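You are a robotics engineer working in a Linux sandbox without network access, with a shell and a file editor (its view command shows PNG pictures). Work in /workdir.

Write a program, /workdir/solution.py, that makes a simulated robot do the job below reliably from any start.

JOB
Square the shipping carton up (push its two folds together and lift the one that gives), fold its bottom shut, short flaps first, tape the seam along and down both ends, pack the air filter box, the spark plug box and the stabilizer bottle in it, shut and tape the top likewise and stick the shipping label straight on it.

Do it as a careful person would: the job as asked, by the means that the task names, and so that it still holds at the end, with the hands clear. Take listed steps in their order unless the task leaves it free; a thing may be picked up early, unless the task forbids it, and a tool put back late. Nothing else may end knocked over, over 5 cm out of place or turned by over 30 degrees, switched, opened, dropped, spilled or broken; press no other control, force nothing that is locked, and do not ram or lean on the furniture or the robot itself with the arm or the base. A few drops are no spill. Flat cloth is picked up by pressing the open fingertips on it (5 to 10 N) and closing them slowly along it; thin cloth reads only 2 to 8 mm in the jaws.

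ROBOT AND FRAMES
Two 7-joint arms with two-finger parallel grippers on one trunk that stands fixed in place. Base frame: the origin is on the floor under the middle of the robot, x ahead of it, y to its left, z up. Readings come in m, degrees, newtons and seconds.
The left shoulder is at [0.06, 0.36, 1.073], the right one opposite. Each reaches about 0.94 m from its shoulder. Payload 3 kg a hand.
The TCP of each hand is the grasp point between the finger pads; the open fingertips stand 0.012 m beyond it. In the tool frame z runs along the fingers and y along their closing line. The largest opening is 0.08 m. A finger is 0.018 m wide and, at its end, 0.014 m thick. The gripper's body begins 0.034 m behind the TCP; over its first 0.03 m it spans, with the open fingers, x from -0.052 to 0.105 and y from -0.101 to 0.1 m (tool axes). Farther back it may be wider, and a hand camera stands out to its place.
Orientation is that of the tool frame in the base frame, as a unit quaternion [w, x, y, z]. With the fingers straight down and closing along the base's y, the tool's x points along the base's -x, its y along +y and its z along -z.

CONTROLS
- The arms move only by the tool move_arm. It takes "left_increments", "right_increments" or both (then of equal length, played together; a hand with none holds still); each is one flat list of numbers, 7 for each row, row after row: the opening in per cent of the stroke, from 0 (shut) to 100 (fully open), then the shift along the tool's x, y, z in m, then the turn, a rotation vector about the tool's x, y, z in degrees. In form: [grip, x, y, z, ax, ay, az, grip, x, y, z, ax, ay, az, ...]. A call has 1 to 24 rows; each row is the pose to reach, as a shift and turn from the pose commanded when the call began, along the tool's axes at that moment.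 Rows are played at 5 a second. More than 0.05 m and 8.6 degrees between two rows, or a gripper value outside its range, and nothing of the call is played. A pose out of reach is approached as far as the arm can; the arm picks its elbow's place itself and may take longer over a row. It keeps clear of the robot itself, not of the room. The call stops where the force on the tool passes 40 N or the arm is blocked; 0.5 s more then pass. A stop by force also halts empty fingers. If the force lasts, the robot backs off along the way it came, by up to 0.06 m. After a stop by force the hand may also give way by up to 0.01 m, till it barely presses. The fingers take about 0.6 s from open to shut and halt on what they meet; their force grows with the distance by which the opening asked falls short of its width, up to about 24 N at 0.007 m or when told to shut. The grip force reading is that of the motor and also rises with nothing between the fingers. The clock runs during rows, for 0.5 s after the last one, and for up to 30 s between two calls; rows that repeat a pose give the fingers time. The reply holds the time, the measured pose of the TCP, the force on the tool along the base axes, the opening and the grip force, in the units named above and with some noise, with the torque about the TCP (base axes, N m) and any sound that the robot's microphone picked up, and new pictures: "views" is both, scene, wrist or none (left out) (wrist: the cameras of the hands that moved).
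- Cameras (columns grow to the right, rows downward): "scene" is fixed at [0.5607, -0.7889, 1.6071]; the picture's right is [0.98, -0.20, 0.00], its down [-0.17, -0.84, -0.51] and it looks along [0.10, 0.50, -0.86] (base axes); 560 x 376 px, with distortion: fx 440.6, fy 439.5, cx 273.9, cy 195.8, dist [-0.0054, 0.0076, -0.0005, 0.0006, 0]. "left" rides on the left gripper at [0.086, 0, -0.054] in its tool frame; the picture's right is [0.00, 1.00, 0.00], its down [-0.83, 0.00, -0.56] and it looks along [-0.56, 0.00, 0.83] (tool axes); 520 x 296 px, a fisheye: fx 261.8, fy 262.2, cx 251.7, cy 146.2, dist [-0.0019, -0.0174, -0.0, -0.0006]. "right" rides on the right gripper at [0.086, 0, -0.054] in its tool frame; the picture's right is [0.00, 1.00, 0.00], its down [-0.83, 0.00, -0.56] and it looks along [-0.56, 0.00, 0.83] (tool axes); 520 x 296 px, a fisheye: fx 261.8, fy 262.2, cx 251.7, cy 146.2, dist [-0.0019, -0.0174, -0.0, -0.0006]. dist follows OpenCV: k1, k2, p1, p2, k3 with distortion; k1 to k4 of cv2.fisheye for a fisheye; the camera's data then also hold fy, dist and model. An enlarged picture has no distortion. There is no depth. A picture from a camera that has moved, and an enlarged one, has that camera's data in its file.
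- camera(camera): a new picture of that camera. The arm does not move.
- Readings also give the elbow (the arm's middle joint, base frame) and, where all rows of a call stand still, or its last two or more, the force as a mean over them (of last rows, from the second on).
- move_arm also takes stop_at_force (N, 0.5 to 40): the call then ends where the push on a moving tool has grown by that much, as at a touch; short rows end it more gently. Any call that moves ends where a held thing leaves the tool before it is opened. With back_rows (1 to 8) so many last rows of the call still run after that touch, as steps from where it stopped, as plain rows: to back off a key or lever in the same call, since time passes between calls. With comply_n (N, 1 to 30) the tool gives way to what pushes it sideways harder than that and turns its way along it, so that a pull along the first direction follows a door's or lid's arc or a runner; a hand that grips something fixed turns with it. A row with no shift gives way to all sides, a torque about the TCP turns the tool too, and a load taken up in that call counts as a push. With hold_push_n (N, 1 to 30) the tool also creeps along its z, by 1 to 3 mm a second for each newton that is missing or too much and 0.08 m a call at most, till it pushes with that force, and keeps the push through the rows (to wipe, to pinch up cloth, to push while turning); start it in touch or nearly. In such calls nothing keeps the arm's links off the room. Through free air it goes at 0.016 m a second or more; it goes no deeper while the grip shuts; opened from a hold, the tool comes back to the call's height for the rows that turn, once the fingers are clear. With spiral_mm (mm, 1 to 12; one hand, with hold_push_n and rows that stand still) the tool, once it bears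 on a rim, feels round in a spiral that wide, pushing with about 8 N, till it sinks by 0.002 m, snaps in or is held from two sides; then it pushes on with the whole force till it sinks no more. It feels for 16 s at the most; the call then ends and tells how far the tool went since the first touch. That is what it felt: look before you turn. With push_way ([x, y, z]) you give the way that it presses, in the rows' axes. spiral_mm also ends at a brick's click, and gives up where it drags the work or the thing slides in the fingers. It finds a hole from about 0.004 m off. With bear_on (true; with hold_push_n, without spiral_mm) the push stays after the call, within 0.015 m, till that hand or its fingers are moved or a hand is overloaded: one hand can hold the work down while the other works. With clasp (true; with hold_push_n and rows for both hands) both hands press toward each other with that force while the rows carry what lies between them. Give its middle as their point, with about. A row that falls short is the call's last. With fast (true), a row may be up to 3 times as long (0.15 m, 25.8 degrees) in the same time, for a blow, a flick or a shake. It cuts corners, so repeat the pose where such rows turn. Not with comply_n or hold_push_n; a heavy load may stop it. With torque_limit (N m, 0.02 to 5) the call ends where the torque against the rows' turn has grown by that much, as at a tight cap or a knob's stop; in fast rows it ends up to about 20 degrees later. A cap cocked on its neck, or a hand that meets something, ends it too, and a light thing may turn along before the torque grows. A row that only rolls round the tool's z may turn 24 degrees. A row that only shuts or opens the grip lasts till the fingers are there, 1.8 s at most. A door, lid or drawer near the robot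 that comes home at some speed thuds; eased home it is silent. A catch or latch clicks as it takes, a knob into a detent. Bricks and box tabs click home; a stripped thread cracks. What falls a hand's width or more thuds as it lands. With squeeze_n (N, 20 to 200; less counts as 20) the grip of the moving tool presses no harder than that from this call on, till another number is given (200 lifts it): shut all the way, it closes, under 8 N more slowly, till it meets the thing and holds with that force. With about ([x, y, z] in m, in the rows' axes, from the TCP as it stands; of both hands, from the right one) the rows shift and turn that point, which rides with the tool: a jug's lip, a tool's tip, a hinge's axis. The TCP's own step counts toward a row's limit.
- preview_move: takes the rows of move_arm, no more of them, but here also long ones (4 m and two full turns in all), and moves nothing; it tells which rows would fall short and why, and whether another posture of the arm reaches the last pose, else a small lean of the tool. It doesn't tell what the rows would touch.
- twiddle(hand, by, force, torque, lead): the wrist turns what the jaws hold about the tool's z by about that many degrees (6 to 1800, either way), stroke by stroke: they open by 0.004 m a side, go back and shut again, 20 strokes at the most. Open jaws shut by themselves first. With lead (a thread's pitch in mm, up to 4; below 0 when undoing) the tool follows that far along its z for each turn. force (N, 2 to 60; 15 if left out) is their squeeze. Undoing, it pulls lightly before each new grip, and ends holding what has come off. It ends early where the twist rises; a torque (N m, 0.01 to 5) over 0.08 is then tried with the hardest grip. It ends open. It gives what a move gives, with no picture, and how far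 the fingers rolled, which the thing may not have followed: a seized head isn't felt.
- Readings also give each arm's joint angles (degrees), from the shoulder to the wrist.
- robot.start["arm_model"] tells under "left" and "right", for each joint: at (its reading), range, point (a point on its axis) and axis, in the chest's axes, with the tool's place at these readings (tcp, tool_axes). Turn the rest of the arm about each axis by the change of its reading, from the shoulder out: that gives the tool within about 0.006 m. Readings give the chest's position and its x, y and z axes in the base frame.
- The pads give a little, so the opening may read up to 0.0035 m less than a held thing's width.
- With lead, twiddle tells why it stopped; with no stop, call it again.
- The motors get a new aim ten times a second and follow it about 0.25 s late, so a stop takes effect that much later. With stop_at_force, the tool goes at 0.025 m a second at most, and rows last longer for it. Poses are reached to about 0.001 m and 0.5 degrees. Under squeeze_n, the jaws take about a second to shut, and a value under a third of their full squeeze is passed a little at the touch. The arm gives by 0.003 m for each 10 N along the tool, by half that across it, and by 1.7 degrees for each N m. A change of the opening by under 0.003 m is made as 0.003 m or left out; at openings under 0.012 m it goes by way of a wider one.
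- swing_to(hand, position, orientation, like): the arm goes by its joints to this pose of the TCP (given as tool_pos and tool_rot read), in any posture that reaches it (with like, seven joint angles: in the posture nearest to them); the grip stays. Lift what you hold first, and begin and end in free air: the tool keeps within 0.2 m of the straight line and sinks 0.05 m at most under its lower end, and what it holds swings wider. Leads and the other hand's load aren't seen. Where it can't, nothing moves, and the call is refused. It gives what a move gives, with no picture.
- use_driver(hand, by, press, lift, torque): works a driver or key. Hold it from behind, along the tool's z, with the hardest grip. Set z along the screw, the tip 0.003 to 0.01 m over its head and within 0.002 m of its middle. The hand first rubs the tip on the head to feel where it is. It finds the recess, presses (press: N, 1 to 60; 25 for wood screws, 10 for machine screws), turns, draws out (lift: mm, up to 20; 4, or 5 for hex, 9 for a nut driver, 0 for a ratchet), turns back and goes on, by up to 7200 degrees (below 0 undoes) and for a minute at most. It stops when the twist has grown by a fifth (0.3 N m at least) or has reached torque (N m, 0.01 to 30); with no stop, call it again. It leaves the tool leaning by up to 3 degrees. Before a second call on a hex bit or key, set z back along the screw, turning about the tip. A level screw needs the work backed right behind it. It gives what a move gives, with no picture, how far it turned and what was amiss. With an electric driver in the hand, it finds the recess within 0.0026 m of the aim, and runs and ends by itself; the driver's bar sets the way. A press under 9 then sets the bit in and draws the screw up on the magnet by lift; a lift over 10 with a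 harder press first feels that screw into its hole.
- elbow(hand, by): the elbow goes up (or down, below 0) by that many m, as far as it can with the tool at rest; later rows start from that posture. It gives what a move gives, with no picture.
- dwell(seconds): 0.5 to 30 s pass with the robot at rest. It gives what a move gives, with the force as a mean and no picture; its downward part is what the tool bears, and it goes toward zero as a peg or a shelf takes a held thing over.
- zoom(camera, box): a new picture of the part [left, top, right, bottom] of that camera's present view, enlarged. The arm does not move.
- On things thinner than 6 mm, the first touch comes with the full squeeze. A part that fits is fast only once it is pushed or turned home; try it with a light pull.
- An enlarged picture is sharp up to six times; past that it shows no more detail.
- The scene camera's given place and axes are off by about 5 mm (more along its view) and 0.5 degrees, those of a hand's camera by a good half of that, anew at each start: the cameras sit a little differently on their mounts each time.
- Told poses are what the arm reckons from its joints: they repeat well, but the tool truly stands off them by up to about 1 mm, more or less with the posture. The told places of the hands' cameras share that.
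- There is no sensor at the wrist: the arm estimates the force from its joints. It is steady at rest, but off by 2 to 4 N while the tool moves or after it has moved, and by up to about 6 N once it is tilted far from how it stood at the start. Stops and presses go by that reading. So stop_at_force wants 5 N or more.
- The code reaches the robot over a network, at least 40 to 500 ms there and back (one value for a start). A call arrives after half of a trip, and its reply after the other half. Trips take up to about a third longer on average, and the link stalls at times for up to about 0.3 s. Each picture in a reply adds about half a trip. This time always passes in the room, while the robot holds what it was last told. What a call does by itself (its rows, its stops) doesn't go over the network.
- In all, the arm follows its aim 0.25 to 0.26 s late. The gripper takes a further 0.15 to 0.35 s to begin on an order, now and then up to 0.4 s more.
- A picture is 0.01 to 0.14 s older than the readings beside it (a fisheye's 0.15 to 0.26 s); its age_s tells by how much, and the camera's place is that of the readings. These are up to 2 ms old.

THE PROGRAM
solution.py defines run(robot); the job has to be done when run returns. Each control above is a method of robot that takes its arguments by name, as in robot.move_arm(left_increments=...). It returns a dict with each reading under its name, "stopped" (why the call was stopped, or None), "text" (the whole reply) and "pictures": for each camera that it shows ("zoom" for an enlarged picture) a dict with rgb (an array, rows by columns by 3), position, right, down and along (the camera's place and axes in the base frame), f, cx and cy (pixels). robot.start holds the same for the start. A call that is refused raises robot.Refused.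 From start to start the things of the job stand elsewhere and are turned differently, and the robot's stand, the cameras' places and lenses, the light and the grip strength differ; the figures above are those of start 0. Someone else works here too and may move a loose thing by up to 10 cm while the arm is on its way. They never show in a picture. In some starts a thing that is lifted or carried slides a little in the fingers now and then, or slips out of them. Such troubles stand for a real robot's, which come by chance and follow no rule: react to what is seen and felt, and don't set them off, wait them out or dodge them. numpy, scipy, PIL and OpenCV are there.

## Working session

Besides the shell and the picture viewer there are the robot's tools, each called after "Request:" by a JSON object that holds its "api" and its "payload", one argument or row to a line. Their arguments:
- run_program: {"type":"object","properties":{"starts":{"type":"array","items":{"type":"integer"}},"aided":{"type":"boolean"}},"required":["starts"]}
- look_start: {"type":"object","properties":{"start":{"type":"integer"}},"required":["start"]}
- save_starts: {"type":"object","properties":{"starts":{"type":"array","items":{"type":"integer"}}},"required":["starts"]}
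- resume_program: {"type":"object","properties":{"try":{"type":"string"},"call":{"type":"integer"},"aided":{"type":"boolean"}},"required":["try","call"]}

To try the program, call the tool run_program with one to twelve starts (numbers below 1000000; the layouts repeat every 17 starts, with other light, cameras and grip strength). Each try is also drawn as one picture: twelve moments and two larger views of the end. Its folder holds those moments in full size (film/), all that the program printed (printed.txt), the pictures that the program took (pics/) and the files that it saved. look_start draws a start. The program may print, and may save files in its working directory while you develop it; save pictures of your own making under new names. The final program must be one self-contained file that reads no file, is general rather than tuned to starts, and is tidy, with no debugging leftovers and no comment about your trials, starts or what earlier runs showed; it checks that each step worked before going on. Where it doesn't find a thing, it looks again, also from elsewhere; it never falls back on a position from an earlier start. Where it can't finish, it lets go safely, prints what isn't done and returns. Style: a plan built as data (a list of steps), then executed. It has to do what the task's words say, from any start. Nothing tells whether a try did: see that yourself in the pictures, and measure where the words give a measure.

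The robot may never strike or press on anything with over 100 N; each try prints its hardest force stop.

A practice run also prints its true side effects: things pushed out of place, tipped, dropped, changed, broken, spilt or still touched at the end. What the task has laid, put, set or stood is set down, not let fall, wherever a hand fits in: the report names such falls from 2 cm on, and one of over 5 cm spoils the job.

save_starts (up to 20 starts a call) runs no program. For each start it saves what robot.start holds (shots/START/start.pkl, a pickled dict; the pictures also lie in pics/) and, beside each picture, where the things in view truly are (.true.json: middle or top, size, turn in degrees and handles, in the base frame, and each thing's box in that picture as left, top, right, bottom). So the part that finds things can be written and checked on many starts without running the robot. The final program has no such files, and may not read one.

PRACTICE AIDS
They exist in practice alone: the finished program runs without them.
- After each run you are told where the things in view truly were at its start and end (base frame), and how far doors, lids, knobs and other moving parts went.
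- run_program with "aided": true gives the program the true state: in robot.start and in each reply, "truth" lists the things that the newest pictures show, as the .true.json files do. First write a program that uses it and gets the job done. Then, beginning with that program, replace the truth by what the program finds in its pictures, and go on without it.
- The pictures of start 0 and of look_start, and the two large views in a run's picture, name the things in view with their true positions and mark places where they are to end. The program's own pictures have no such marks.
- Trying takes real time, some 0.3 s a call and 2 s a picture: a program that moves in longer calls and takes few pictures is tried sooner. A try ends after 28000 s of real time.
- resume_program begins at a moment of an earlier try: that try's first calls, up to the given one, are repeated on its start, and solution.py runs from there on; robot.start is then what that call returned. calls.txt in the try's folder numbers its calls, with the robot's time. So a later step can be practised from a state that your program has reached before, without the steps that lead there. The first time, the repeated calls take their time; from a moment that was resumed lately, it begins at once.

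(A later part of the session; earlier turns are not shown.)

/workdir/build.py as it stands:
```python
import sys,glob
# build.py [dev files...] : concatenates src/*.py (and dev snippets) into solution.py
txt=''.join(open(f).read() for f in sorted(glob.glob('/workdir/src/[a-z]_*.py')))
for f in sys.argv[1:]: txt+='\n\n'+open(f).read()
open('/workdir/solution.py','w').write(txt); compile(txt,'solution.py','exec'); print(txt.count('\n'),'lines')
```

```bash
cd /workdir && cat src/i_places.py && sed -n 480,760p src/k_job.py
```

```text
# ---------------------------------------------------------------- choosing places

SHARED = np.array([0.68, -0.26, 0])  # about here both arms reach, and the feeder and the gun leave room
STRETCH = 0.705


def lowest(points):
    """Of the points over each small patch of the table, the lowest."""
    points = points[np.argsort(points[:, 2])]
    return points[np.unique(np.round(points[:, :2] / 0.008), axis=0, return_index=True)[1]]


def rim(box):
    """Points along a box's edges."""
    return edge_samples(tuple(box.half), box.round, 0.02)[:, :3] @ box.R.T + box.c


def part(items, first, last):
    return items[int(first * len(items)):int(np.ceil(last * len(items)))]


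def hands_sweep(strokes, span=(0, 1)):
    return [placed(hand_shape(pose.grip), pose) for hand in HANDS
            for pose in densify(part(path_of(hand, strokes), *span), 0.025)]


def sweep(strokes, carton, to, span=(0, 1)):
    """The points that the hands and the carton pass through."""
    stages = [carton.changed(c=pose.p, M=pose.R) for pose in way(carton, to, 0)[:-1]] + [to]
    return lowest(np.vstack(hands_sweep(strokes, span)
                            + [rim(solid) for stage in part(stages, *span) for solid in stage.solids()]))


def excess(value, easy, hard):
    """A cost that is 0 up to an easy value and 1 at a hard one, and steep beyond that."""
    share = np.maximum((value - easy) / (hard - easy), 0)
    return share ** 3 + 30 * np.maximum(share - 1, 0)


class Station:
    """The steps that are done in one place, from the carry that leads there to the one that leads away."""

    def __init__(self, bench, carton, steps):
        self.bench, self.arms = bench, bench.rig.arms
        carton = carton.posed(SHARED, carton.M)
        self.first, self.paths, self.eases = steps[0].after(carton), [], {}
        points, feet = [], []
        for step in steps:
            to = step.after(carton)
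            strokes = step.strokes(carton, to)
            span = (0.6, 1) if step is steps[0] else (0, 0.4) if step.strokes is carrying else (0, 1)
            points.append(sweep(strokes, carton, to, span))
            feet += [skin(Box(to.c, to.M, OUTER))] * (span[1] == 1)
            self.paths += [(hand, part(path_of(hand, strokes), *span)) for hand in HANDS if path_of(hand, strokes)]
            carton = to
        self.points, self.feet = lowest(np.vstack(points)), np.vstack(feet)
        self.last, self.reserved = carton, NOTHING
        if steps[-1].strokes is labelling:
            self.reserved = lowest(np.vstack(hands_sweep([Stroke(peeling(bench.things[FEEDER]))])))
        self.tools = [(hand, np.array([pose.p for pose in path]), np.array([pose.R[:, 2] for pose in path]))
                      for hand, path in self.paths]

    def motion(self, dx, dy, turn):
        return Pose(self.first.c + [dx, dy, 0] - level(turn) @ self.first.c, level(turn))

    def strain(self, *shift):
        """What it costs in reach, and in overhang at the table's edge, to do the steps so far off."""
        motion = self.motion(*shift)
        stretch = max(self.arms[hand].stretch(placed(places, motion), ways @ motion.R.T).max()
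                      for hand, places, ways in self.tools)
        return excess(stretch, 0.64, STRETCH) + excess(self.bench.front - placed(self.feet, motion)[:, 0].min(), -0.02, 0.02)

    def crowding(self, *shift):
        """What it costs in nearness to the things that have to stay where they are, and to the hand at the feeder."""
        motion = self.motion(*shift)
        return excess(min(clearance(placed(self.points, motion), self.bench.solids(*GOODS)),
                          clearance(placed(self.reserved, inverse(motion)), self.last.bulk())), 0.05, 0.008)

    def cramp(self, dx, dy, turn):
        """What it costs in nearness to the joints' limits."""
        cell = round(dx / 0.025), round(dy / 0.04), turn
        if cell not in self.eases:
            motion = self.motion(dx, dy, turn)
            self.eases[cell] = min(self.bench.rig.ease_from_above(hand, [compose(motion, pose) for pose in path])
                                   for hand, path in self.paths)
        return excess(self.eases[cell], 16, 3)

    def best_place(self):
        """The carton at the cheapest place; the costs that take long are reckoned only where they matter."""
        shifts = itertools.product(np.arange(-0.11, 0.09, 0.01), np.arange(-0.14, 0.11, 0.01), range(-20, 21, 5))
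        queue = sorted((np.sum(np.square(shift) / [0.1, 0.1, 2000]), 0, shift) for shift in shifts)
        costs = self.strain, self.crowding, self.cramp
        while True:
            cost, known, shift = heapq.heappop(queue)
            if known == len(costs):
                return self.first.moved(*shift)
            heapq.heappush(queue, (cost + costs[known](*shift), known + 1, shift))
        """Whether the gun could be lifted by the end of its handle, so that it hangs, and laid down on its other side."""
        bench, rig = self.bench, self.rig
        places = [Thing(GUN, [x, y, self.gun_place.c[2]], level(yaw))
                  for yaw in (0, 45, -45, 90, -90, 135, -135) for x in (0.68, 0.75) for y in (-0.62, -0.7, -0.54)]
        for side, lean in TAIL_GRASPS:
            pose = by_the_tail(gun.pose, lean, side)
            to = self.free_way(GUN, [[shifted(pose, 0.31 * Z), pose]], ["right"]) and next(
                (to for to in places if clearance(to.rim(), bench.obstacles(GUN)) > 0.04
                 and self.free_way(GUN, [laying_gun(to.pose, -side)], ["right"])), None)
            if to:
                self.take_gun(pose, 0.31, GENTLE)
                rig.load["right"], path = HANGING_GUN, laying_gun(to.pose, -side)
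                bench.go("right", path[0], path)
                self.held["right"] = to, Grasp(relative(to.pose, path[-1]), HANDLE)
                rig.move(right=path, step=0.012, turn=3)
                self.put("right", gripping(path[-1], 70), 0)
                bench.review()
                return True
        return False

    def bring_gun(self, to):
        """See to it that the gun lies at a place, wherever and however it may have fallen."""
        for _ in range(8):
            gun = self.bench.things[GUN]
            if is_at(gun, to, 2):
                return
            up = gun.M[2, 2]
            if not (self.slide_gun(gun, to) if up > 0.5 else self.flip_gun(gun) if up < -0.5 else self.topple_gun(gun)):
                self.drag(GUN, self.gun_place.c)
        raise Trouble("the tape gun is not in its place")

    def put_gun_back(self, _):
        self.bring_gun(self.gun_home)

    def tape(self, step):
        bench = self.bench
        if self.unbroken is None:
            self.get_ready(step)
            self.take_gun(compose(bench.things[GUN].pose, gripping(GUN_GRASP, 70)), 0.06, FIRM)
            self.guesses = bench.carton.folded(range(4), 90), bench.carton
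            self.unbroken = self.run_tape(bench.carton)
            self.put("right", shifted(compose(self.gun_place.pose, gripping(GUN_GRASP, 70)), 0.001 * Z), 0.04)
        views = bench.look(bench.carton.folded(range(4), 90))
        taped, unbroken, self.unbroken, self.passes = is_taped(views, bench.carton), self.unbroken, None, self.passes + 1
        if not taped:
            bench.carton = bench.carton.folded(LONG, 45)
        require(taped and (unbroken or self.passes > 2), "the tape does not run from wall to wall")
        bench.carton, self.passes = step.after(bench.carton), 0

    # ---- the label

    def peel_label(self, step):
        """Pinch the label's free end with the left hand and draw it off the feeder."""
        rig, bench = self.rig, self.bench
        bench.unwatched.discard(FEEDER)
        bench.seek(FEEDER)
        self.get_ready(step)
        near, pinch, shut, *away = peeling(bench.things[FEEDER])
        self.make_room(np.vstack([rig.outline("left", pose) for pose in (near, pinch)]), 0.006)
        bench.go("left", near, [pinch, *away, *laying(bench.carton)])
        require(not rig.move(left=pinch, step=0.005, stop_at_force=9), "the hand met something at the feeder")
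        rig.move(left=shut, step=0.0015, hold=5, squeeze_n=FIRM)
        require(rig.gap("left") < 0.002, "the jaws hold more than the label")
        bench.unwatched.add(FEEDER)
        rig.move(left=away, step=0.007)

    def lay_label(self, step):
        rig, bench = self.rig, self.bench
        if FEEDER in bench.unwatched and rig.load["left"] is NOTHING and self.laid_label():
            return
        if rig.load["left"] is NOTHING:
            self.peel_label(step)
            rig.load["left"] = HANGING_LABEL
        self.perform(step.strokes(bench.carton, bench.carton))
        rig.load["left"] = NOTHING
        require(self.laid_label(), "the label is not on the carton")

    def laid_label(self):
        """The label on the carton's top, if it is seen there."""
        views = self.bench.look(self.bench.carton)
        carton = self.bench.carton
        places = [label_place(carton) + along * carton.a - across * carton.n for along in (0, -0.05, 0.05) for across in (0, 0.05)]
        likeness, self.label = find(LABEL, views, places, carton.c[2] + OUTER[2])
        return likeness > LIKELY

    def press_label(self, _):
        """Press the label down bit by bit with both fingertips, and see that it lies straight."""
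        rig, label = self.rig, self.label
        R = level(wrap(bearing(label.M[:, 0]), 180)) @ DOWN
        press = [Pose(label.c + along * R[:, 0] + (FINGERTIP[2] + up) * Z, R, 40)
                 for along in 0.017 * np.array([0, 1, 2, 3, -1, -2, -3]) for up in (0.007, -0.004, -0.004, -0.004, 0.007)]
        self.bench.go("right", shifted(press[0], 0.01 * Z), press)
        rig.move(right=press, step=0.006)
        require(self.laid_label() and abs(wrap(bearing(self.label.M[:, 0]) - self.bench.carton.yaw, 180)) < 8,
                "the label does not lie straight")

    def withdraw(self, _):
        for hand in HANDS:
            self.bench.park(hand)

    def back_off(self, hand):
        """Whether an empty hand could let go and draw back."""
        rig, pose = self.rig, self.rig.told[hand]
        with contextlib.suppress(Trouble):
            if hand not in self.held and pose.p[2] < TABLE + 0.29:
                pose = gripping(pose, max(pose.grip, grip_for(rig.gap(hand) + 0.02)))
                rig.move(**{hand: pose}, hold=4)
                rig.move(**{hand: [backed(pose, 0.04), shifted(backed(pose, 0.04), 0.04 * Z)]}, step=0.01)
            return True
        return False

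    def recover(self):
        """Get the hands clear after trouble, and look at the table again."""
        rig, bench = self.rig, self.bench
        if rig.load["left"] is HANGING_LABEL and 0.0001 < rig.gap("left") < 0.003:
            rig.settle("left")
            return
        for hand in HANDS:
            rig.settle(hand)
            if hand in self.held and (rig.load[hand] is NOTHING or rig.gap(hand) < self.held[hand][1].width - 0.008):
                self.drop_from_mind(hand)
            if hand not in self.held:
                rig.load[hand] = NOTHING
        for hand in [hand for hand in HANDS if not self.back_off(hand)]:
            self.back_off(hand)
        for hand in list(self.held):
            rig.move(**{hand: shifted(rig.told[hand], 0.08 * Z)}, step=0.01)
            self.put_by(hand)
        for hand in HANDS:
            rig.unwind(hand)
        if bench.carton:
            bench.review()
            bench.look(bench.carton, *self.guesses)


# ---------------------------------------------------------------- the plan

# For the steps with the carton: their strokes, the carton after them, the test that they are done,
# and the strokes of an earlier step whose work has to hold.
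Step = namedtuple("Step", "goal action strokes after done needs subject", defaults=[None] * 5)
LYING, ACROSS, ALONG, TOPPLED = frame(-Y, Z), level(-90), level(0), frame(-Z, -Y)


def is_at(carton, to, slack=1):
    return np.linalg.norm(carton.c - to.c) < 0.012 * slack and angle_between(carton.M, to.M) < 4 * slack


def carry(goal, stance, needs=None):
    return Step(goal, Packer.handle, carrying, lambda carton: carton.posed(carton.c, stance), is_at, needs)


def fold(goal, strokes, which, angle, least, most, needs=None):
    return Step(goal, Packer.handle, strokes, lambda carton: carton.folded(which, angle),
                lambda carton, _: all(least <= carton.flaps[k] <= most for k in which), needs)


def closing(end):
    return [fold(f"fold the short {end} flaps in", creasing_short, SHORT, 88, 83, 110),
            carry(f"turn the carton to fold the long {end} flaps", ALONG),
            fold(f"fold the long {end} flaps over them", creasing_long, LONG, 45, 30, 100),
            Step(f"tape the {end} seam", Packer.tape, taping,
                 lambda carton: carton.folded(range(4), 90).reversed() if end == "bottom" else carton.folded(range(4), 90))]


PLAN = [
    Step("look the table over", Packer.survey),
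    Step("clear a place to work", Packer.arrange),
    carry("lay the flat carton straight", LYING),
    Step("square the carton up", Packer.handle, squaring, squared,
         lambda carton, _: abs(carton.skew - 90) < 5 or carton.u[2] > 0.9),
    carry("stand it bottom up", ACROSS, squaring),
    *closing("bottom"),
    carry("tip it on one end", TOPPLED),
    carry("stand it on its bottom", ACROSS),
    fold("spread the short top flaps", spreading_short, SHORT, -43, -90, -25),
    carry("turn the carton for packing", ALONG),
    fold("spread the long top flaps", spreading_long, LONG, -47, -90, -36),
    *(Step(f"pack the {name}", Packer.pack, packing, lambda carton: carton, subject=name) for name in GOODS),
    fold("raise the long top flaps", raising_long, LONG, -15, -28, 8),
    carry("turn the carton to fold the short top flaps", ACROSS),
    *closing("top"),
    Step("lay the label on the top", Packer.lay_label, labelling, lambda carton: carton),
    Step("press the label down", Packer.press_label),
    Step("put the tape gun back", Packer.put_gun_back),
    Step("take the hands away", Packer.withdraw)]
ATTEMPTS = 6


def run(robot):
    Packer(robot).work(PLAN)
```

```bash
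cd /workdir && cat mk.py && cat src/j_bench.py
```

```text
# mk.py [from RUN STEP] [to STEP] [extra.py ...] : dev build
import sys,glob,pickle,base64,zlib,subprocess
a=sys.argv[1:]; o=''
if a[:1]==['from']:
    d=glob.glob(f'/workdir/runs/{a[1]}*')[0]; raw=open(f'{d}/state{int(a[2]):02d}.pkl','rb').read()
    o+=f"STATE={base64.b64encode(zlib.compress(raw))!r}\n"; print('try',d.split('/')[-1],'call',pickle.loads(raw)['n']); a=a[3:]
if a[:1]==['to']: o+=f'STOP_AT={a[1]}\n'; a=a[2:]
open('/tmp/_st.py','w').write(o); subprocess.run(['python3','build.py','dev/shim.py','/tmp/_st.py',*a])


# ---------------------------------------------------------------- keeping track of the table

PARKED = {"left": Pose(np.array([0.42, 0.42, 1.08]), DOWN, 100), "right": Pose(np.array([0.42, -0.62, 1.08]), DOWN, 100)}
# x, y, z and twist of the stops from which each hand's camera surveys the table
SURVEY = {"right": [(0.53, -0.33, 1.08, 0), (0.64, -0.15, 1.02, -70), (0.68, -0.52, 1.02, 70), (0.62, -0.56, 1.0, 0)],
          "left": [(0.56, -0.22, 1.03, 15), (0.66, -0.06, 1.02, -80), (0.64, 0.06, 1.0, 0)]}
SURE_OF_CARTON = 0.42


def looking(target, towards, distance, dip):
    """The hand whose camera looks at a target from so far, toward a bearing and down by an angle."""
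    R = aim(blend(heading(towards), -Z, dip + 34), -heading(towards))
    return Pose(target - distance * blend(heading(towards), -Z, dip) - R @ CAMERA, R, 100)


class Bench:
    """What is known of the table, kept up to date with the hands' cameras."""

    def __init__(self, rig):
        self.rig = rig
        self.mounts = {hand: np.zeros(6) for hand in HANDS}
        self.carton, self.front, self.walls = None, None, []
        self.things, self.packed = {}, {}
        self.doubted, self.unwatched = set(), {LEAFLET}

    def solids(self, *without):
        return [solid._replace(half=np.maximum(solid.half, 0.007))
                for name, thing in self.things.items() if name not in without for solid in thing.solids()]

    def obstacles(self, *without):
        return self.solids(*without) + self.walls + (self.carton.bulk() if self.carton else [])

    def park(self, hand):
        if np.linalg.norm(self.rig.told[hand].p - PARKED[hand].p) > 0.01:
            self.rig.travel(hand, PARKED[hand], self.obstacles())

    def go(self, hand, pose, then=()):
        """Take one hand to a pose, after parking the other one if that is in its way."""
        points = [self.rig.outline(hand, stage) for stage in densify([pose, *then])]
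        beyond = (pose.p[1] - self.rig.told[OTHER[hand]].p[1]) * (1 if hand == "right" else -1)
        if beyond > -0.15 or clearance(np.vstack(points), self.rig.other_hand(hand)) < 0.04:
            self.park(OTHER[hand])
        self.rig.travel(hand, pose, self.obstacles(), then)

    def go_both(self, paths, boxes=()):
        """Take both hands to where their paths begin; the right one first if it is on the left one's side."""
        crossed = self.rig.told["right"].p[1] > paths["left"][0].p[1] - 0.22
        for hand in HANDS[::-1] if crossed else HANDS:
            self.rig.travel(hand, paths[hand][0], self.obstacles() + list(boxes), paths[hand][1:])

    def view(self, hand, pose=None):
        if pose:
            self.go(hand, pose)
        picture = self.rig.call("camera", camera=hand)["pictures"][hand]
        return View(picture, gripping(self.rig.pose(hand), grip_for(self.rig.gap(hand))), self.mounts[hand],
                    self.rig.other_hand(hand))

    def survey(self):
        """Find the flat carton, the table's edges and the other things, and how the cameras sit on the hands."""
        self.carton, self.things = None, {}
        offset = np.random.default_rng(int(self.rig.reading["clock"])).uniform(-0.03, 0.03, 3) * [1, 1, 0]
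        views = []
        for hand, stops in SURVEY.items():
            self.park(OTHER[hand])
            views += [self.view(hand, Pose(np.array(stop[:3]) + offset, level(stop[3]) @ DOWN, 100)) for stop in stops]
        _, flat = find_carton(views, [lying(SHARED + [0.04, -0.07, 0], -90, 2)], (0.16, 0.22), 50)
        flat = lying(flat.c, flat.yaw, 2)

        def model(v):
            self.mounts["left"][:], self.mounts["right"][:] = v[3:9], v[9:]
            return flat.moved(*v[:3]).solids()

        best = fit(views, model, np.zeros(15), [0.02, 0.02, 5] + ([0.003] * 3 + [0.0055] * 3) * 2,
                   reaches=(9, 7, 5, 3, 2, 2), noise=4)
        shares = [agreement([view], model(best)) for view in views]
        require(all(share > 0.35 for share, count in shares if count > 60), "the flat carton is not clearly seen")
        self.carton = flat.moved(*best[:3])
        self.front = table_front([view.behind(self.carton.solids()) for view in views])
        self.walls = [right_wall(views)]
        likeness, leaflet = find(LEAFLET, views, [np.array([1.05, -0.3, TABLE + 0.04])])
        if likeness > LIKELY:
            self.things[LEAFLET] = leaflet
        for name in (FEEDER, GUN, *GOODS):
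            self.seek(name, views)

    def confirm(self, name, views):
        """Whether the pictures show a thing about where it is thought to be; its place is then corrected."""
        likeness, match = find_nearby([view.behind(self.obstacles(name)) for view in views], self.things[name])
        if likeness > LIKELY:
            self.things[name] = match
        return likeness > LIKELY

    def locate(self, name, views, thorough=False):
        """Whether the pictures show a thing in the open carton or anywhere on the table; if thorough, also propped up."""
        if not views or self.is_inside(name, views):
            return bool(views)
        views = [view.behind(self.obstacles(name)) for view in views]
        likeness, match = find_nearby(views, self.things[name]) if name in self.things else (0, None)
        if thorough or likeness < CERTAIN or not match.is_upright():
            likeness, match = best_of([(likeness + 0.05, match), find(name, views, coloured_places(name, views))])
        if thorough and likeness < LIKELY + 0.15 and name != FEEDER:
            leaning, propped = find_propped(name, views, coloured_places(name, views))
            likeness, match = best_of([(likeness, match), (leaning - 0.2, propped)])
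        found = likeness > LIKELY and match.c[0] < FARTHEST
        if found:
            self.things[name] = match
        return found

    def is_inside(self, name, views):
        """Whether the pictures show a good in the open carton; it then counts as packed."""
        carton = self.carton
        if name not in GOODS or carton.far_flaps.min() < 90 or carton.u[2] < 0.9 or carton.flaps.max() > 0:
            return False
        views = [view.behind(carton.solids()) for view in views]
        places = [place for place in coloured_places(name, views, FLOOR)
                  if distance_to(Box(carton.c, carton.M, HALF), place) < 0 and any(view.sees(place[None]) for view in views)]
        match = find(name, views, places, FLOOR)[1]
        if match:
            self.packed[name] = match
            self.things.pop(name, None)
        return bool(match)

    def showing(self, name, views):
        """Those of the pictures that should show nearly all of a thing from near."""
        thing = self.things[name]
        points = rim(thing.solids()[0])
        near = [view.behind(self.obstacles(name)) for view in views if np.linalg.norm(view.p - thing.c) < 0.65]
        return [view for view in near if view.sees(points).mean() > 0.85]

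    def views_of(self, target, boxes):
        """Two pictures of a place on the table, from near and from where the least is in the way."""
        hand = HANDS[int(target[1] < -0.1)]
        arm, spots, options = self.rig.arms[hand], skin(drum(at_height(target, TABLE + 0.025), UPRIGHT, 0.04, 0.01)), []
        for ahead, aside in itertools.product((0.03, 0.11), (-25, 25, -55, 55, -85, 85, 0)):
            towards = bearing(target - arm.shoulder) + aside
            pose = looking(at_height(target, TABLE) + ahead * heading(towards), towards, 0.42, 54)
            pose = next((pose for pose in (shifted(pose, up * Z) for up in np.arange(0, 0.2, 0.03))
                         if clearance(self.rig.outline(hand, pose), self.obstacles()) > 0.03), None)
            if pose and arm.stretch(pose.p, pose.R[:, 2]) < STRETCH - 0.01:
                options.append((hidden(spots, pose.p + pose.R @ CAMERA, boxes).sum(), aside, pose))
        views = {}
        for _, aside, pose in sorted(options, key=lambda option: option[0]):
            if len(views) < 2 and aside not in views:
                with contextlib.suppress(Trouble):
                    views[aside] = self.view(hand, pose)
        return list(views.values())

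    def seek(self, name, views=()):
        """Find a thing in the given pictures, if they show it plainly; or look where it was, and then all over the table."""
        if views and self.locate(name, views):
            if name in self.packed or (self.things[name].is_upright() and self.showing(name, views)):
                return
        last = self.things[name].c if name in self.things else SHARED
        grid = [np.array([x, y, TABLE]) for x in (0.62, 0.84) for y in (-0.72, -0.44, -0.16, 0.12)]
        for target in sorted([last] + grid, key=lambda target: np.linalg.norm(target - last)):
            for _ in range(3):
                if not self.locate(name, self.views_of(target, self.obstacles(name)), thorough=True):
                    break
                if name in self.packed or np.linalg.norm((self.things[name].c - target)[:2]) < 0.07:
                    return
                target = self.things[name].c
        raise Trouble(f"the {name} is not to be seen")

    def look(self, *guesses):
        """Find the carton, which should be in one of the guessed states, from both sides; then check the rest."""
        self.carton, before = guesses[0], self.carton
        if any(abs(guess.n[2]) > 0.9 for guess in guesses):
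            guesses += tuple(lying(before.c, -90, skew) for skew in (2, 25, 40, 55, 70))
        for aside, distance in (60, 0.48), (35, 0.55), (80, 0.5):
            self.go_both({hand: [looking(guesses[0].c, towards, distance, 44)]
                          for hand, towards in zip(HANDS, (-aside, aside))}, before.bulk())
            for hand in HANDS:
                self.rig.straighten(hand)
            views = [self.view(hand) for hand in HANDS]
            behind = [view.behind(self.solids()) for view in views]
            share, carton = fitted_carton(behind, guesses[0])
            if share < SURE_OF_CARTON + 0.1:
                share, carton = best_of([(share, carton), find_carton(behind, guesses, 0.13, 45)])
            if share > SURE_OF_CARTON:
                self.carton = carton
                self.review(views)
                return views
        self.carton = before
        raise Trouble("the carton is not clearly seen")

    def review(self, views=()):
        """Look for the things that are in doubt, and for those that the pictures should show and don't."""
        for name, thing in self.things.items():
            clear = self.showing(name, views)
            if clear and name not in self.unwatched and max(thing.likeness(clear), snapped(clear, thing).likeness(clear)) < 0.45:
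                self.doubted.add(name)
        for name in sorted(self.doubted):
            with contextlib.suppress(Trouble):
                self.seek(name, views)
                self.doubted.remove(name)
```

```bash
cd /workdir && cat src/d_carton.py && cat src/f_sight.py
```

```text
# ---------------------------------------------------------------- the carton

CARD = 0.0033
HALF = np.array([0.11, 0.075, 0.0505])
OUTER = HALF + [CARD, CARD, 0.0017]
FLAP, TAPE = 0.076, 0.048
HINGE, CREASE = (0.0445, HALF[2]), (0.047, HALF[2])  # short and long flaps: inner edge and middle of the fold
TUBE = HALF[2] + FLAP
FLOOR = TABLE + 2 * CARD
SHORT, LONG = (0, 1), (2, 3)


class Carton:
    """The carton.

    Its axes are a along it, n across it and u toward the end that is being worked on.  `flaps`
    and `far_flaps` hold the angles at that end and at the other one, for the sides -a, +a, -n
    and +n: 0 in line with the wall, 90 shut, below 0 bent outward.  `skew` is the angle between
    its walls: about 0 folded flat, 90 square.
    """

    def __init__(self, c, M, flaps=(0, 0, 0, 0), far_flaps=(0, 0, 0, 0), skew=90):
        self.c, self.M, self.skew = np.array(c, float), M, skew
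        self.flaps, self.far_flaps = np.array(flaps, float), np.array(far_flaps, float)
        self.a, self.n, self.u = M.T
        self.pose, self.yaw = Pose(self.c, M), bearing(self.a)

    def changed(self, **changes):
        return Carton(**{**dict(c=self.c, M=self.M, flaps=self.flaps, far_flaps=self.far_flaps, skew=self.skew),
                         **changes})

    def posed(self, c, M):
        """The same carton resting on the table over c."""
        below = OUTER[2] if (self.far_flaps if M[2, 2] > 0 else self.flaps).min() > 80 else TUBE
        height = np.abs(M[2]) @ [OUTER[0], HALF[1] * cos_sin(self.skew)[1] + CARD, below]
        return self.changed(c=at_height(c, TABLE + height), M=M)

    def moved(self, dx, dy, turn):
        return self.changed(c=self.c + [dx, dy, 0], M=level(turn) @ self.M)

    def folded(self, which, angles):
        flaps = self.flaps.copy()
        flaps[list(which)] = angles
        return self.changed(flaps=flaps)

    def reversed(self):
        """The same carton, with its other end as the one to work on."""
        order = [0, 1, 3, 2]
        return Carton(self.c, self.M * [1, -1, -1], self.far_flaps[order], self.flaps[order], 180 - self.skew)

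    def outward(self, k):
        return (blend(self.a, self.n, self.skew - 90), self.n)[k // 2] * (-1, 1)[k % 2]

    def wall(self, k):
        """The middle of a wall's inner face."""
        return self.c + HALF[k // 2] * (self.a, blend(self.a, self.n, self.skew))[k // 2] * (-1, 1)[k % 2]

    def flap(self, k, angle=None, end=1):
        """Middle of the hinge, direction from it to the free edge, and the outer face's normal."""
        if angle is None:
            angle = (self.flaps if end > 0 else self.far_flaps)[k]
        out, up = self.outward(k), end * self.u
        return self.wall(k) + HINGE[k // 2] * up, blend(up, -out, angle), blend(out, up, angle)

    def flap_panel(self, k, angle=None, end=1):
        _, along, normal = self.flap(k, angle, end)
        crease = self.wall(k) + CARD / 2 * self.outward(k) + CREASE[k // 2] * end * self.u
        return block(crease + along * FLAP / 2, frame(along, normal), FLAP / 2, CARD / 2, HALF[1 - k // 2] - 0.003)

    def solids(self):
        """Boxes for the four walls, the four flaps, the four far flaps and, if the flaps are shut, the tape on them."""
        walls = [block(self.wall(k) + CARD / 2 * self.outward(k), frame(self.u, self.outward(k)),
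                       CREASE[k // 2], CARD / 2, HALF[1 - k // 2]) for k in range(4)]
        tape = [block(self.c + OUTER[2] * self.u, self.M, OUTER[0], TAPE / 2, 0.0002)] if self.is_shut() else []
        return walls + [self.flap_panel(k, end=end) for end in (1, -1) for k in range(4)] + tape

    def is_shut(self):
        return self.flaps.min() >= 90

    def bulk(self):
        """Boxes to steer round."""
        return self.solids() + ([Box(self.c, self.M, HALF)] if self.skew > 80 else [])


def lying(c, yaw, skew):
    """The carton on its -n wall, its bottom flaps toward the robot at a yaw of -90."""
    return Carton(c, frame(heading(yaw), Z), skew=skew).posed(c, frame(heading(yaw), Z))


# ---------------------------------------------------------------- seeing

OPPONENTS = np.array([[1 / 3, 1 / 3, 1 / 3], [1.2, -1.2, 0], [0.5, 0.5, -1]], np.float32)
CHANCE = 0.3


def edge_filter(degrees):
    """A kernel that gives the slope across a line of this direction."""
    x, y = np.meshgrid(np.arange(-6, 7), np.arange(-6, 7))
    c, s = cos_sin(degrees)
    along, across = x * c + y * s, y * c - x * s
    kernel = across * np.exp(-(along / 2.8) ** 2 / 2 - across ** 2 / 2)
    return (kernel / (kernel * across).sum()).astype(np.float32)


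def telling(slope, usual):
    """From 0 to 1: how far a slope of colour stands out from the usual one."""
    return slope ** 2 / (slope ** 2 + usual ** 2)


@functools.lru_cache(maxsize=None)
def edge_samples(half, is_round, spacing):
    """Points on a solid's edges: place, direction, the two faces' normals, and 1 on a smooth side."""
    half, rows = np.array(half), []

    def line(middle, axis, one, other, smooth):
        count = int(2 * (half @ axis) / spacing + 0.4)
        for f in (np.arange(count) + 0.5) / max(count, 1) * 2 - 1:
            rows.append([*middle + f * half * axis, *axis, *one, *other, smooth])

    if is_round:
        for turn in range(0, 360, 10):
            line(half * heading(turn), Z, heading(turn - 5) / half, heading(turn + 5) / half, 1)
        for turn, end in itertools.product(np.arange(0, 360, np.degrees(spacing / half[0])), (-Z, Z)):
            rows.append([*half * (heading(turn) + end), *unit(half * heading(turn + 90)), *heading(turn) / half, *end, 0])
    else:
        for (axis, u, v), s, t in itertools.product(((X, Y, Z), (Y, Z, X), (Z, X, Y)), (-1, 1), (-1, 1)):
            line(half * (s * u + t * v), axis, s * u, t * v, 0)
    return np.array(rows)


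def hidden(points, eye, solids):
    """Which of the points a solid hides from the eye."""
    blocked = np.zeros(len(points), bool)
    for solid in solids:
        start = (points - solid.c) @ solid.R
        way = (eye - solid.c) @ solid.R - start + 1e-9
        half = np.maximum(solid.half * ([0.7, 0.7, 1] if solid.round else 1) - 0.0005, 0)
        one, other = (-half - start) / way, (half - start) / way
        enter, leave = np.minimum(one, other).max(1), np.maximum(one, other).min(1)
        blocked |= (enter < leave) & (leave > 0) & (enter < 1)
    return blocked


class View:
    """A picture of a hand's fisheye camera.

    `mount` holds how that camera is shifted and turned from where it is said to be, and
    `blockers` the solids that are known to stand in the picture.
    """

    def __init__(self, picture, hand_pose, mount, blockers=()):
        self.p = np.array(picture["position"])
        self.R = aim(picture["along"], np.array(picture["right"]))
        self.f = np.array([picture["f"], picture["fy"]])
        self.centre = np.array([picture["cx"], picture["cy"]])
        self.bend = [*picture["dist"][::-1], 1]
        self.mount, self.blockers = mount, list(blockers)
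        rgb = np.asarray(picture["rgb"], np.float32)
        self.size = np.array(rgb.shape[1::-1])
        self.usable = self.unmasked(hand_pose)
        self.rgb = rgb / self.cast(rgb, hand_pose)
        self.colours = self.rgb @ OPPONENTS.T
        self.edge_maps, self.paints = self.map_edges(), {}

    def behind(self, solids):
        view = copy.copy(self)
        view.blockers = self.blockers + list(solids)
        return view

    def stand(self):
        return self.p + self.R @ self.mount[:3], self.R @ from_vector(self.mount[3:])

    def project(self, points):
        p, R = self.stand()
        x, y, z = np.moveaxis((points - p) @ R, -1, 0)
        r = np.hypot(x, y) + 1e-9
        theta = np.minimum(np.arctan2(r, z), 1.4)
        scale = theta * np.polyval(self.bend, theta ** 2) / r
        return np.stack([x * scale, y * scale], -1) * self.f + self.centre

    def on_level(self, pixels, z):
        """Where the rays of pixels meet the level z."""
        p, R = self.stand()
        xy = (pixels - self.centre) / self.f
        theta = bent = np.linalg.norm(xy, axis=-1, keepdims=True) + 1e-9
        for _ in range(6):
            theta = bent / np.polyval(self.bend, theta ** 2)
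        rays = np.concatenate([xy / bent * np.sin(theta), np.cos(theta)], -1) @ R.T
        return p + rays * (z - p[2]) / np.minimum(rays[..., 2:], -0.05)

    def patch(self, points, margin=0):
        """A mask of what the hull of some points covers."""
        mask = np.zeros(self.size[::-1], np.uint8)
        hull = cv2.convexHull(np.round(self.project(points)).astype(np.int32))
        cv2.fillConvexPoly(mask, hull, 1)
        if margin:
            cv2.polylines(mask, [hull], True, int(margin > 0), 2 * abs(margin))
        return mask > 0

    def unmasked(self, hand_pose):
        """The pixels that show the room, and not the fingers or the lens's rim."""
        x, y = np.meshgrid(*map(np.arange, self.size))
        usable = np.hypot(x - self.centre[0], y - self.centre[1]) < 1.04 * self.f[0]
        for finger in np.split(placed(fingers(hand_pose.grip), hand_pose), 2):
            usable &= ~self.patch(finger, 11)
        usable[:2] = usable[-2:] = usable[:, :2] = usable[:, -2:] = False
        return usable

    def cast(self, rgb, hand_pose):
        """The colour that grey has in this picture, as the fingers' links show it."""
        link = slab((0, .01, .014, .024, -.012), (0, .01, .014, .024, -.028), 0.01) + half_gap(hand_pose.grip) * Y
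        grey = np.median(rgb[self.patch(placed(link, hand_pose)) | self.patch(placed(link * [1, -1, 1], hand_pose))], 0)
        return np.clip((grey + 3) / (grey + 3).mean(), 0.65, 1.4)

    def lookup(self, image, pixels, *layer):
        u, v = np.moveaxis(np.clip(pixels + 0.5, 0, self.size - 1).astype(int), -1, 0)
        return image[(*layer, v, u)]

    def sees(self, points, solids=()):
        return (self.lookup(self.usable, self.project(points))
                & ~hidden(points, self.stand()[0], [*solids, *self.blockers]))

    def map_edges(self):
        """For eight directions, how near each pixel lies to an edge that runs that way."""
        light = cv2.GaussianBlur(self.colours[..., 0], (0, 0), 3) + 10
        slopes = np.array([np.linalg.norm(cv2.filter2D(self.colours, -1, edge_filter(turn)), axis=-1) / light
                           for turn in np.arange(8) * 22.5])
        maps = telling(slopes, 0.02 + 2 * np.median(slopes)) * (slopes / (slopes.max(0) + 1e-6)) ** 2
        maps = np.array([cv2.GaussianBlur(cv2.dilate(m, np.ones((3, 3))), (0, 0), 1.5) for m in maps])
        maps[:, ~self.usable] = CHANCE
        return maps

    def outline(self, solids, spacing, only=None):
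        """The solids' edges in sight: each point's solid, its place in that solid, in the room, and its direction."""
        eye, parts = self.stand()[0], []
        for i in range(len(solids)) if only is None else only:
            c, R, half, is_round = solids[i]
            rows = edge_samples(tuple(half), is_round, spacing)
            toward = (eye - c) @ R - rows[:, :3]
            one, other = ((toward * rows[:, k:k + 3]).sum(1) > 0 for k in (6, 9))
            rows = rows[np.where(rows[:, 12], one != other, one | other)]
            parts.append(np.column_stack([np.full(len(rows), i), rows[:, :3], rows[:, :3] @ R.T + c, rows[:, 3:6] @ R.T]))
        rows = np.vstack(parts)
        rows = rows[self.sees(rows[:, 4:7], solids)]
        return rows[:, 0].astype(int), rows[:, 1:4], rows[:, 4:7], rows[:, 7:]

    def support(self, points, directions):
        """How much more than chance the picture shows edges at these points."""
        pixels = self.project(points)
        step = self.project(points + 0.002 * directions) - pixels
        layer = np.round(np.arctan2(step[..., 1], step[..., 0]) * 8 / np.pi).astype(int) % 8
        return self.lookup(self.edge_maps, pixels, layer) - CHANCE

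    def nearest_edges(self, points, directions, spacing, reach):
        """The picture's edges within `reach` pixels: normals, distances along them from the origin, and weights."""
        pixels = self.project(points)
        along = self.project(points + spacing * directions) - pixels
        normals = along[:, ::-1] * [-1, 1] / (np.linalg.norm(along, axis=1, keepdims=True) + 1e-9)
        offsets = np.arange(-10.5, 10.6, 0.5)
        grid = pixels[:, None] + offsets[:, None] * normals[:, None]
        profile = np.mean([cv2.remap(self.colours, np.float32(grid + k * along[:, None]), None, cv2.INTER_LINEAR,
                                     borderMode=cv2.BORDER_REPLICATE) for k in np.linspace(-0.9, 0.9, 7)], 0)
        slope = np.linalg.norm(profile[:, 4:] - profile[:, :-4], axis=-1) / 2 / (profile[..., :1].mean(1) + 10)
        before, peak, after, offsets = slope[:, :-2], slope[:, 1:-1], slope[:, 2:], offsets[3:-3]
        usual = 0.012 + 2.5 * np.percentile(peak, 40, axis=1, keepdims=True)
        merit = telling(peak, usual) * (peak >= before) * (peak > after) * (np.abs(offsets) <= reach)
        best = np.arange(len(points)), (merit * np.exp(-(offsets / reach) ** 2)).argmax(1)
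        shift = 0.25 * (after - before)[best] / np.maximum((2 * peak - before - after)[best], 1e-6)
        return normals, (normals * pixels).sum(1) + offsets[best[1]] + np.clip(shift, -0.5, 0.5), merit[best]

    def painted(self, paint):
        """The pixels that have a colour."""
        if paint not in self.paints:
            rgb = cv2.GaussianBlur(self.rgb, (0, 0), 0.8) / np.median(self.colours[..., 0]) + 0.03
            self.paints[paint] = paint(*np.moveaxis(rgb, -1, 0)) & self.usable
        return self.paints[paint]

    def spots(self, paint, z):
        """Where blobs of a colour lie, if they lie at the height z."""
        mask = cv2.morphologyEx(np.uint8(self.painted(paint)), cv2.MORPH_CLOSE, np.ones((5, 5)))
        _, _, stats, middles = cv2.connectedComponentsWithStats(mask)
        return list(self.on_level(middles[1:][stats[1:, cv2.CC_STAT_AREA] > 40], z))

    def stands_out(self, solid, paint):
        """How much more of a colour there is on a solid than just round it, and on how many pixels."""
        points = skin(solid)
        inside, ring = self.patch(points, -1) & self.usable, self.patch(points, 6) & ~self.patch(points, 1)
        mask = self.painted(paint)
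        return mask[inside].sum() / (inside.sum() + 20) - mask[ring].sum() / ((ring & self.usable).sum() + 20), inside.sum()


def agreement(views, solids, spacing=0.006):
    """Which share of the solids' outline the pictures show, and on how many points that rests."""
    shown = [np.zeros(0)]
    for view in views:
        _, _, points, directions = view.outline(solids, spacing)
        if len(points):
            shown.append(view.nearest_edges(points, directions, spacing, 1.5)[2])
    shown = np.concatenate(shown)
    return shown.sum() / max(len(shown), 1), len(shown)


def fit(views, model, guess, spread, spacing=0.006, reaches=(7, 5, 3, 2, 2), noise=2.0):
    """The parameters, within about `spread` of a guess, that lay the model's solids on the pictures' edges."""
    guess, spread = np.array(guess, float), np.array(spread, float)
    values = guess.copy()
    for reach in reaches:
        solids, marks = model(values), []
        for view in views:
            index, local, points, directions = view.outline(solids, spacing)
            if len(points):
                marks.append((view, index, local, *view.nearest_edges(points, directions, spacing, reach)))
        if not marks:
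            break

        def misses(values):
            c, R = (np.array(part) for part in list(zip(*model(values)))[:2])
            return np.concatenate([(view.project(c[i] + np.einsum("nij,nj->ni", R[i], local)) * normals).sum(1) - wanted
                                   for view, i, local, normals, wanted, _ in marks])

        miss, merit = misses(values), np.concatenate([mark[-1] for mark in marks])
        J = np.array([(misses(values + 0.002 * nudge) - miss) / 0.002 for nudge in np.diag(spread)]).T
        step = np.zeros(len(values))
        for _ in range(4):
            weights = merit / (1 + ((miss + J @ step) / (0.35 * reach)) ** 2) / noise ** 2
            step = -np.linalg.solve(J.T * weights @ J + np.eye(len(values)), J.T * weights @ miss + (values - guess) / spread)
        values = values + step * spread
    return values


def scan(views, solids, pivot, span, turns, count=4, pitch=0.007, spacing=0.012):
    """The likeliest shifts (within ±span) and turns about a pivot of solids that stand on the table."""
    steps = [np.arange(-(s // pitch), s // pitch + 1) * pitch for s in np.broadcast_to(span, 2)]
    places = np.array(list(itertools.product(*steps, turns)), np.float32)
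    outlines = [(view, *view.outline(solids, spacing)[2:]) for view in views]
    total = sum(len(points) for _, points, _ in outlines)
    for wanted, keep in ((40, 0.04), (300, 1)):
        c, s = cos_sin(places[:, 2:])
        score = np.zeros(len(places))
        for view, points, directions in outlines:
            pick = np.random.default_rng(0).permutation(len(points))[:len(points) * wanted // max(total, 1) + 1]
            for rows in np.array_split(np.arange(len(places)), len(places) // 3000 + 1):
                turned = [np.stack(np.broadcast_arrays(c[rows] * x - s[rows] * y, s[rows] * x + c[rows] * y, z), -1)
                          for x, y, z in ((points[pick] - pivot).T, directions[pick].T)]
                score[rows] += view.support(turned[0] + pivot + places[rows, None] * [1, 1, 0], turned[1]).sum(1)
        places = places[np.argsort(-score)[:max(200, int(keep * len(places)))]]
    radius = np.sqrt(2 * np.mean((np.vstack([skin(solid) for solid in solids]) - pivot)[:, :2] ** 2))
    best = []
    while len(places) and len(best) < count:
        best.append(places[0].astype(float))
        places = places[np.linalg.norm((places - places[0]) * [1, 1, np.radians(radius)], axis=1) > 0.018]
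    return best
```

```bash
cd /workdir && cat dev/shim.py | head -120; python3 mk.py to 3
```

```text
import pickle as _pk, base64 as _b64, time as _time
np.set_printoptions(precision=4, suppress=True, linewidth=200)
TRUTH={}; FRESH={}; S=dict(n=0,rig=None,pic=None)
def log(*a):
    with open('log.txt','a') as f: print(f"[{S['n']} {S['rig'].reading['clock']:.0f}s]" if S['rig'] else '',*a,file=f)
def record(tag,**kw):
    with open('rec.pkl','ab') as f: f.write(_pk.dumps(dict(tag=tag,n=S['n'],**kw)))
def mm(v): return np.round(np.asarray(v,float)*1000,1)
def cst(k): return dict(c=k.c,M=k.M,flaps=k.flaps,far_flaps=k.far_flaps,skew=k.skew) if k else None
def tst(d): return {n:(t.c,t.M) for n,t in d.items()}
def _take(r):
    t=r.get('truth')
    if t:
        if isinstance(t,dict): t=t.get('things',[])
        FRESH.clear(); FRESH.update({x['name'].replace('shipping carton ',''):x for x in t}); TRUTH.update(FRESH)
def wrap_method(cls,name):
    old=getattr(cls,name)
    def deco(f): setattr(cls,name,lambda self,*a,**k: f(old,self,*a,**k))
    return deco
@wrap_method(Rig,'call')
def _(old,self,control,**a):
    S['rig']=self; r=old(self,control,**a); S['n']+=1; _take(r)
    for l in r['text'].splitlines():
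        if l.startswith('heard'): log('   **',l)
    if r.get('stopped'): log('   STOP',r['stopped'],[self.force(h).round() for h in HANDS])
    if control=='swing_to': log('   swing',a['hand'],np.round(a['like']),'->',self.joints(a['hand']).round())
    if control=='camera': S['pic']=r['pictures'][a['camera']]
    with open('trace.txt','a') as f:
        print(S['n'],f"{self.reading['clock']:.1f}",control[:4],*(f"| {h[0]} {self.pose(h).p.round(4)} F{self.force(h).round().astype(int)} g{self.gap(h)*1000:.1f}/{self.reading[h+'_grasp_force']:.0f} q{self.joints(h).round().astype(int)}" for h in HANDS),file=f)
    return r
def show(g,tag=''):
    log(tag,*(f" | {h[0]} e{np.round((g.pose(h).p-g.told[h].p)*1000)} {g.miss(h)[1]:.1f} F{g.force(h).round(0)} g{g.gap(h)*1000:.1f} q{g.joints(h).round().astype(int)}" for h in HANDS))
@wrap_method(Bench,'view')
def _(old,self,hand,*a,**k):
    v=old(self,hand,*a,**k); g=self.rig
    record('pic',hand=hand,pic={k:(np.asarray(x) if k=='rgb' else x) for k,x in S['pic'].items()},told={h:(*g.pose(h)[:2],g.told[h].grip) for h in HANDS},gap=g.gap(hand),truth=[dict(t) for t in FRESH.values()],
           mount=self.mounts[hand].copy(),carton=cst(self.carton),things=tst(self.things))
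    return v
def carton_error(k):
    W=np.array([s.c for s in k.solids()[:4]]); T=[np.array(FRESH[n]['centre']) for n in ('shipping carton','back wall','left wall','right wall') if n in FRESH]
    o=f"c{k.c.round(4)} a{k.a.round(2)} yaw{k.yaw:.1f} u{k.u.round(1)} skew{k.skew:.0f} fl{k.flaps.round()}"
    if T:
        E=np.array([W[np.linalg.norm(W-t,axis=1).argmin()]-t for t in T]); o+=f" ERR{mm(E.mean(0))} max{mm(np.linalg.norm(E,axis=1).max())}"
        if 'shipping carton' in FRESH: o+=f" tyaw{FRESH['shipping carton']['yaw']} tilt{FRESH['shipping carton']['tilt']}"
    return o+' '+' '.join(f"{''.join(w[0] for w in n.split())}={t['now']:.0f}" for n,t in sorted(FRESH.items()) if 'now' in t)
def thing_error(t):
    n={GUN:'red tape gun',FEEDER:'shipping label'}.get(t.name,t.name); x=FRESH.get(n)
    return f"{t.name} c{t.c.round(4)} yaw{bearing(t.M[:,0]):.0f}"+(f" ERR{mm(t.c-x['centre'])} tyaw{x['yaw']} tilt{x['tilt']}" if x and 'centre' in x else '')
_fc=fitted_carton
def fitted_carton(views,carton,*a,**k):
    r=_fc(views,carton,*a,**k); S.setdefault('sh',[]).append(round(float(r[0]),2)); return r
@wrap_method(Bench,'look')
def _(old,self,*g,**k):
    record('look',guesses=[cst(x) for x in g]); S['sh']=[]
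    try: return old(self,*g,**k)
    finally: log('   look',S['sh'][:1],max(S['sh'],default=0),len(S['sh']),carton_error(self.carton))
@wrap_method(Bench,'seek')
def _(old,self,name,*a,**k):
    n=S['n']; old(self,name,*a,**k)
    if S['n']>n or name in self.doubted: log('   sought','PACKED'*(name in self.packed),thing_error(self.things.get(name) or self.packed[name]))
@wrap_method(Bench,'survey')
def _(old,self):
    old(self); FRESH.update(TRUTH); log('   flat',carton_error(self.carton),'front',round(self.front,3),'wall',round(self.walls[0].c[1]+.105,3)); [log('     ',thing_error(t)) for t in self.things.values()]; log('   mounts',self.mounts)
@wrap_method(Bench,'confirm')
def _(old,self,name,views,*a,**k):
    before=self.things[name].c; r=old(self,name,views,*a,**k); t=self.things[name]
    log('   confirm',r,f"{t.likeness([v.behind(self.obstacles(name)) for v in views]):.2f} moved{mm(t.c-before)}",thing_error(t)); return r
@wrap_method(Packer,'take')
def _(old,self,hand,name,*a,**k):
    log('   take',hand,name); old(self,hand,name,*a,**k); log('   taken gap',mm(self.rig.gap(hand)),self.rig.reading[hand+'_grasp_force'])
@wrap_method(Packer,'recover')
def _(old,self,*a): log('   recover'); old(self,*a)
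_Trouble_init=Trouble.__init__
def _ti(self,*a): _Trouble_init(self,*a); log('   TROUBLE',*a)
Trouble.__init__=_ti
@wrap_method(Packer,'accomplish')
def _(old,self,step):
    i=PLAN.index(step); b=self.bench; S['rig']=self.rig
    log(f'== {i} {step.goal}  cpu{_time.process_time():.0f}')
    st=dict(n=S['n'],i=i,mounts=b.mounts,carton=cst(b.carton),front=b.front,walls=[tuple(w) for w in b.walls],things=tst(b.things),packed=tst(b.packed),told={h:tuple(p) for h,p in self.rig.told.items()},
        places={PLAN.index(s):cst(k) for s,k in self.places.items()},sweeps={PLAN.index(s):None if p is None else np.float32(p) for s,p in self.sweeps.items()},flat=cst(self.flat),fixed=self.fixed,open=cst(self.open_carton),
        guns=tst(dict(h=self.gun_home,p=self.gun_place)) if self.gun_home else None)
    _pk.dump(st,open(f'state{i:02d}.pkl','wb'))
    if i>=STOP_AT: raise SystemExit
    return old(self,step)
STATE=None; STOP_AT=99
def restored(robot):
    P=Packer(robot); S['rig']=P.rig; _take(robot.start)
    if not STATE: return P,0
    import zlib; st=_pk.loads(zlib.decompress(_b64.b64decode(STATE))); b=P.bench; S['n']=st['n']; K=lambda d: Carton(**d) if d else None
    for h in HANDS: b.mounts[h][:]=st['mounts'][h]; P.rig.told[h]=Pose(*st['told'][h])
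    b.carton,b.front,P.open_carton=K(st['carton']),st['front'],K(st['open'])
    b.walls=[Box(*w) for w in st['walls']] if 'walls' in st else [block([0.6,-0.908-0.105,1.0],UPRIGHT,1.0,0.1,1.0)]
    b.things={n:Thing(n,*v) for n,v in st['things'].items()}; b.packed={n:Thing(n,*v) for n,v in st['packed'].items()}
    P.places={PLAN[i]:K(d) for i,d in st['places'].items()}; P.sweeps={PLAN[i]:None if p is None else np.float64(p) for i,p in st['sweeps'].items()}
    P.flat=K(st.get('flat',st['carton'])); P.fixed=st['fixed'][:16] if np.ndim(st['fixed']) else np.inf
    P.gun_home,P.gun_place=[Thing(GUN,*st['guns'][k]) for k in 'hp'] if st.get('guns') else [b.things[GUN]]*2
    return P,st['i']
def run(robot):
    P,i=restored(robot)
    try: P.work(PLAN[i:])
    except SystemExit: pass

@wrap_method(Packer,'feel')
def _(old,self,*a,**k):
    r=old(self,*a,**k); log('   feel',mm(r[0]),round(r[1],1),'gap',mm(self.rig.gap('right'))); return r

_sg=seen_gun_grasp
def seen_gun_grasp(v,p):
    r=_sg(v,p); g=compose(p,inverse(r)); t=FRESH.get('red tape gun')
    log('   gun slide',mm(r.p-GUN_GRASP.p),'turn',np.degrees(to_vector(r.R@GUN_GRASP.R.T)).round(1),t and (mm(g.p-t['centre']),t['tilt'])); return r

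def print(*a,_p=print,**k):
    import sys as _s,traceback as _tb
    e=_s.exc_info()[1]
    if e is not None and not isinstance(e,Trouble) and str(a[0]).startswith('Trouble'): _p('BUG',_tb.format_exc()[-900:])
    _p(*a,**k)

_ss=seen_slide
def seen_slide(v,p,name,g):
2538 lines
```

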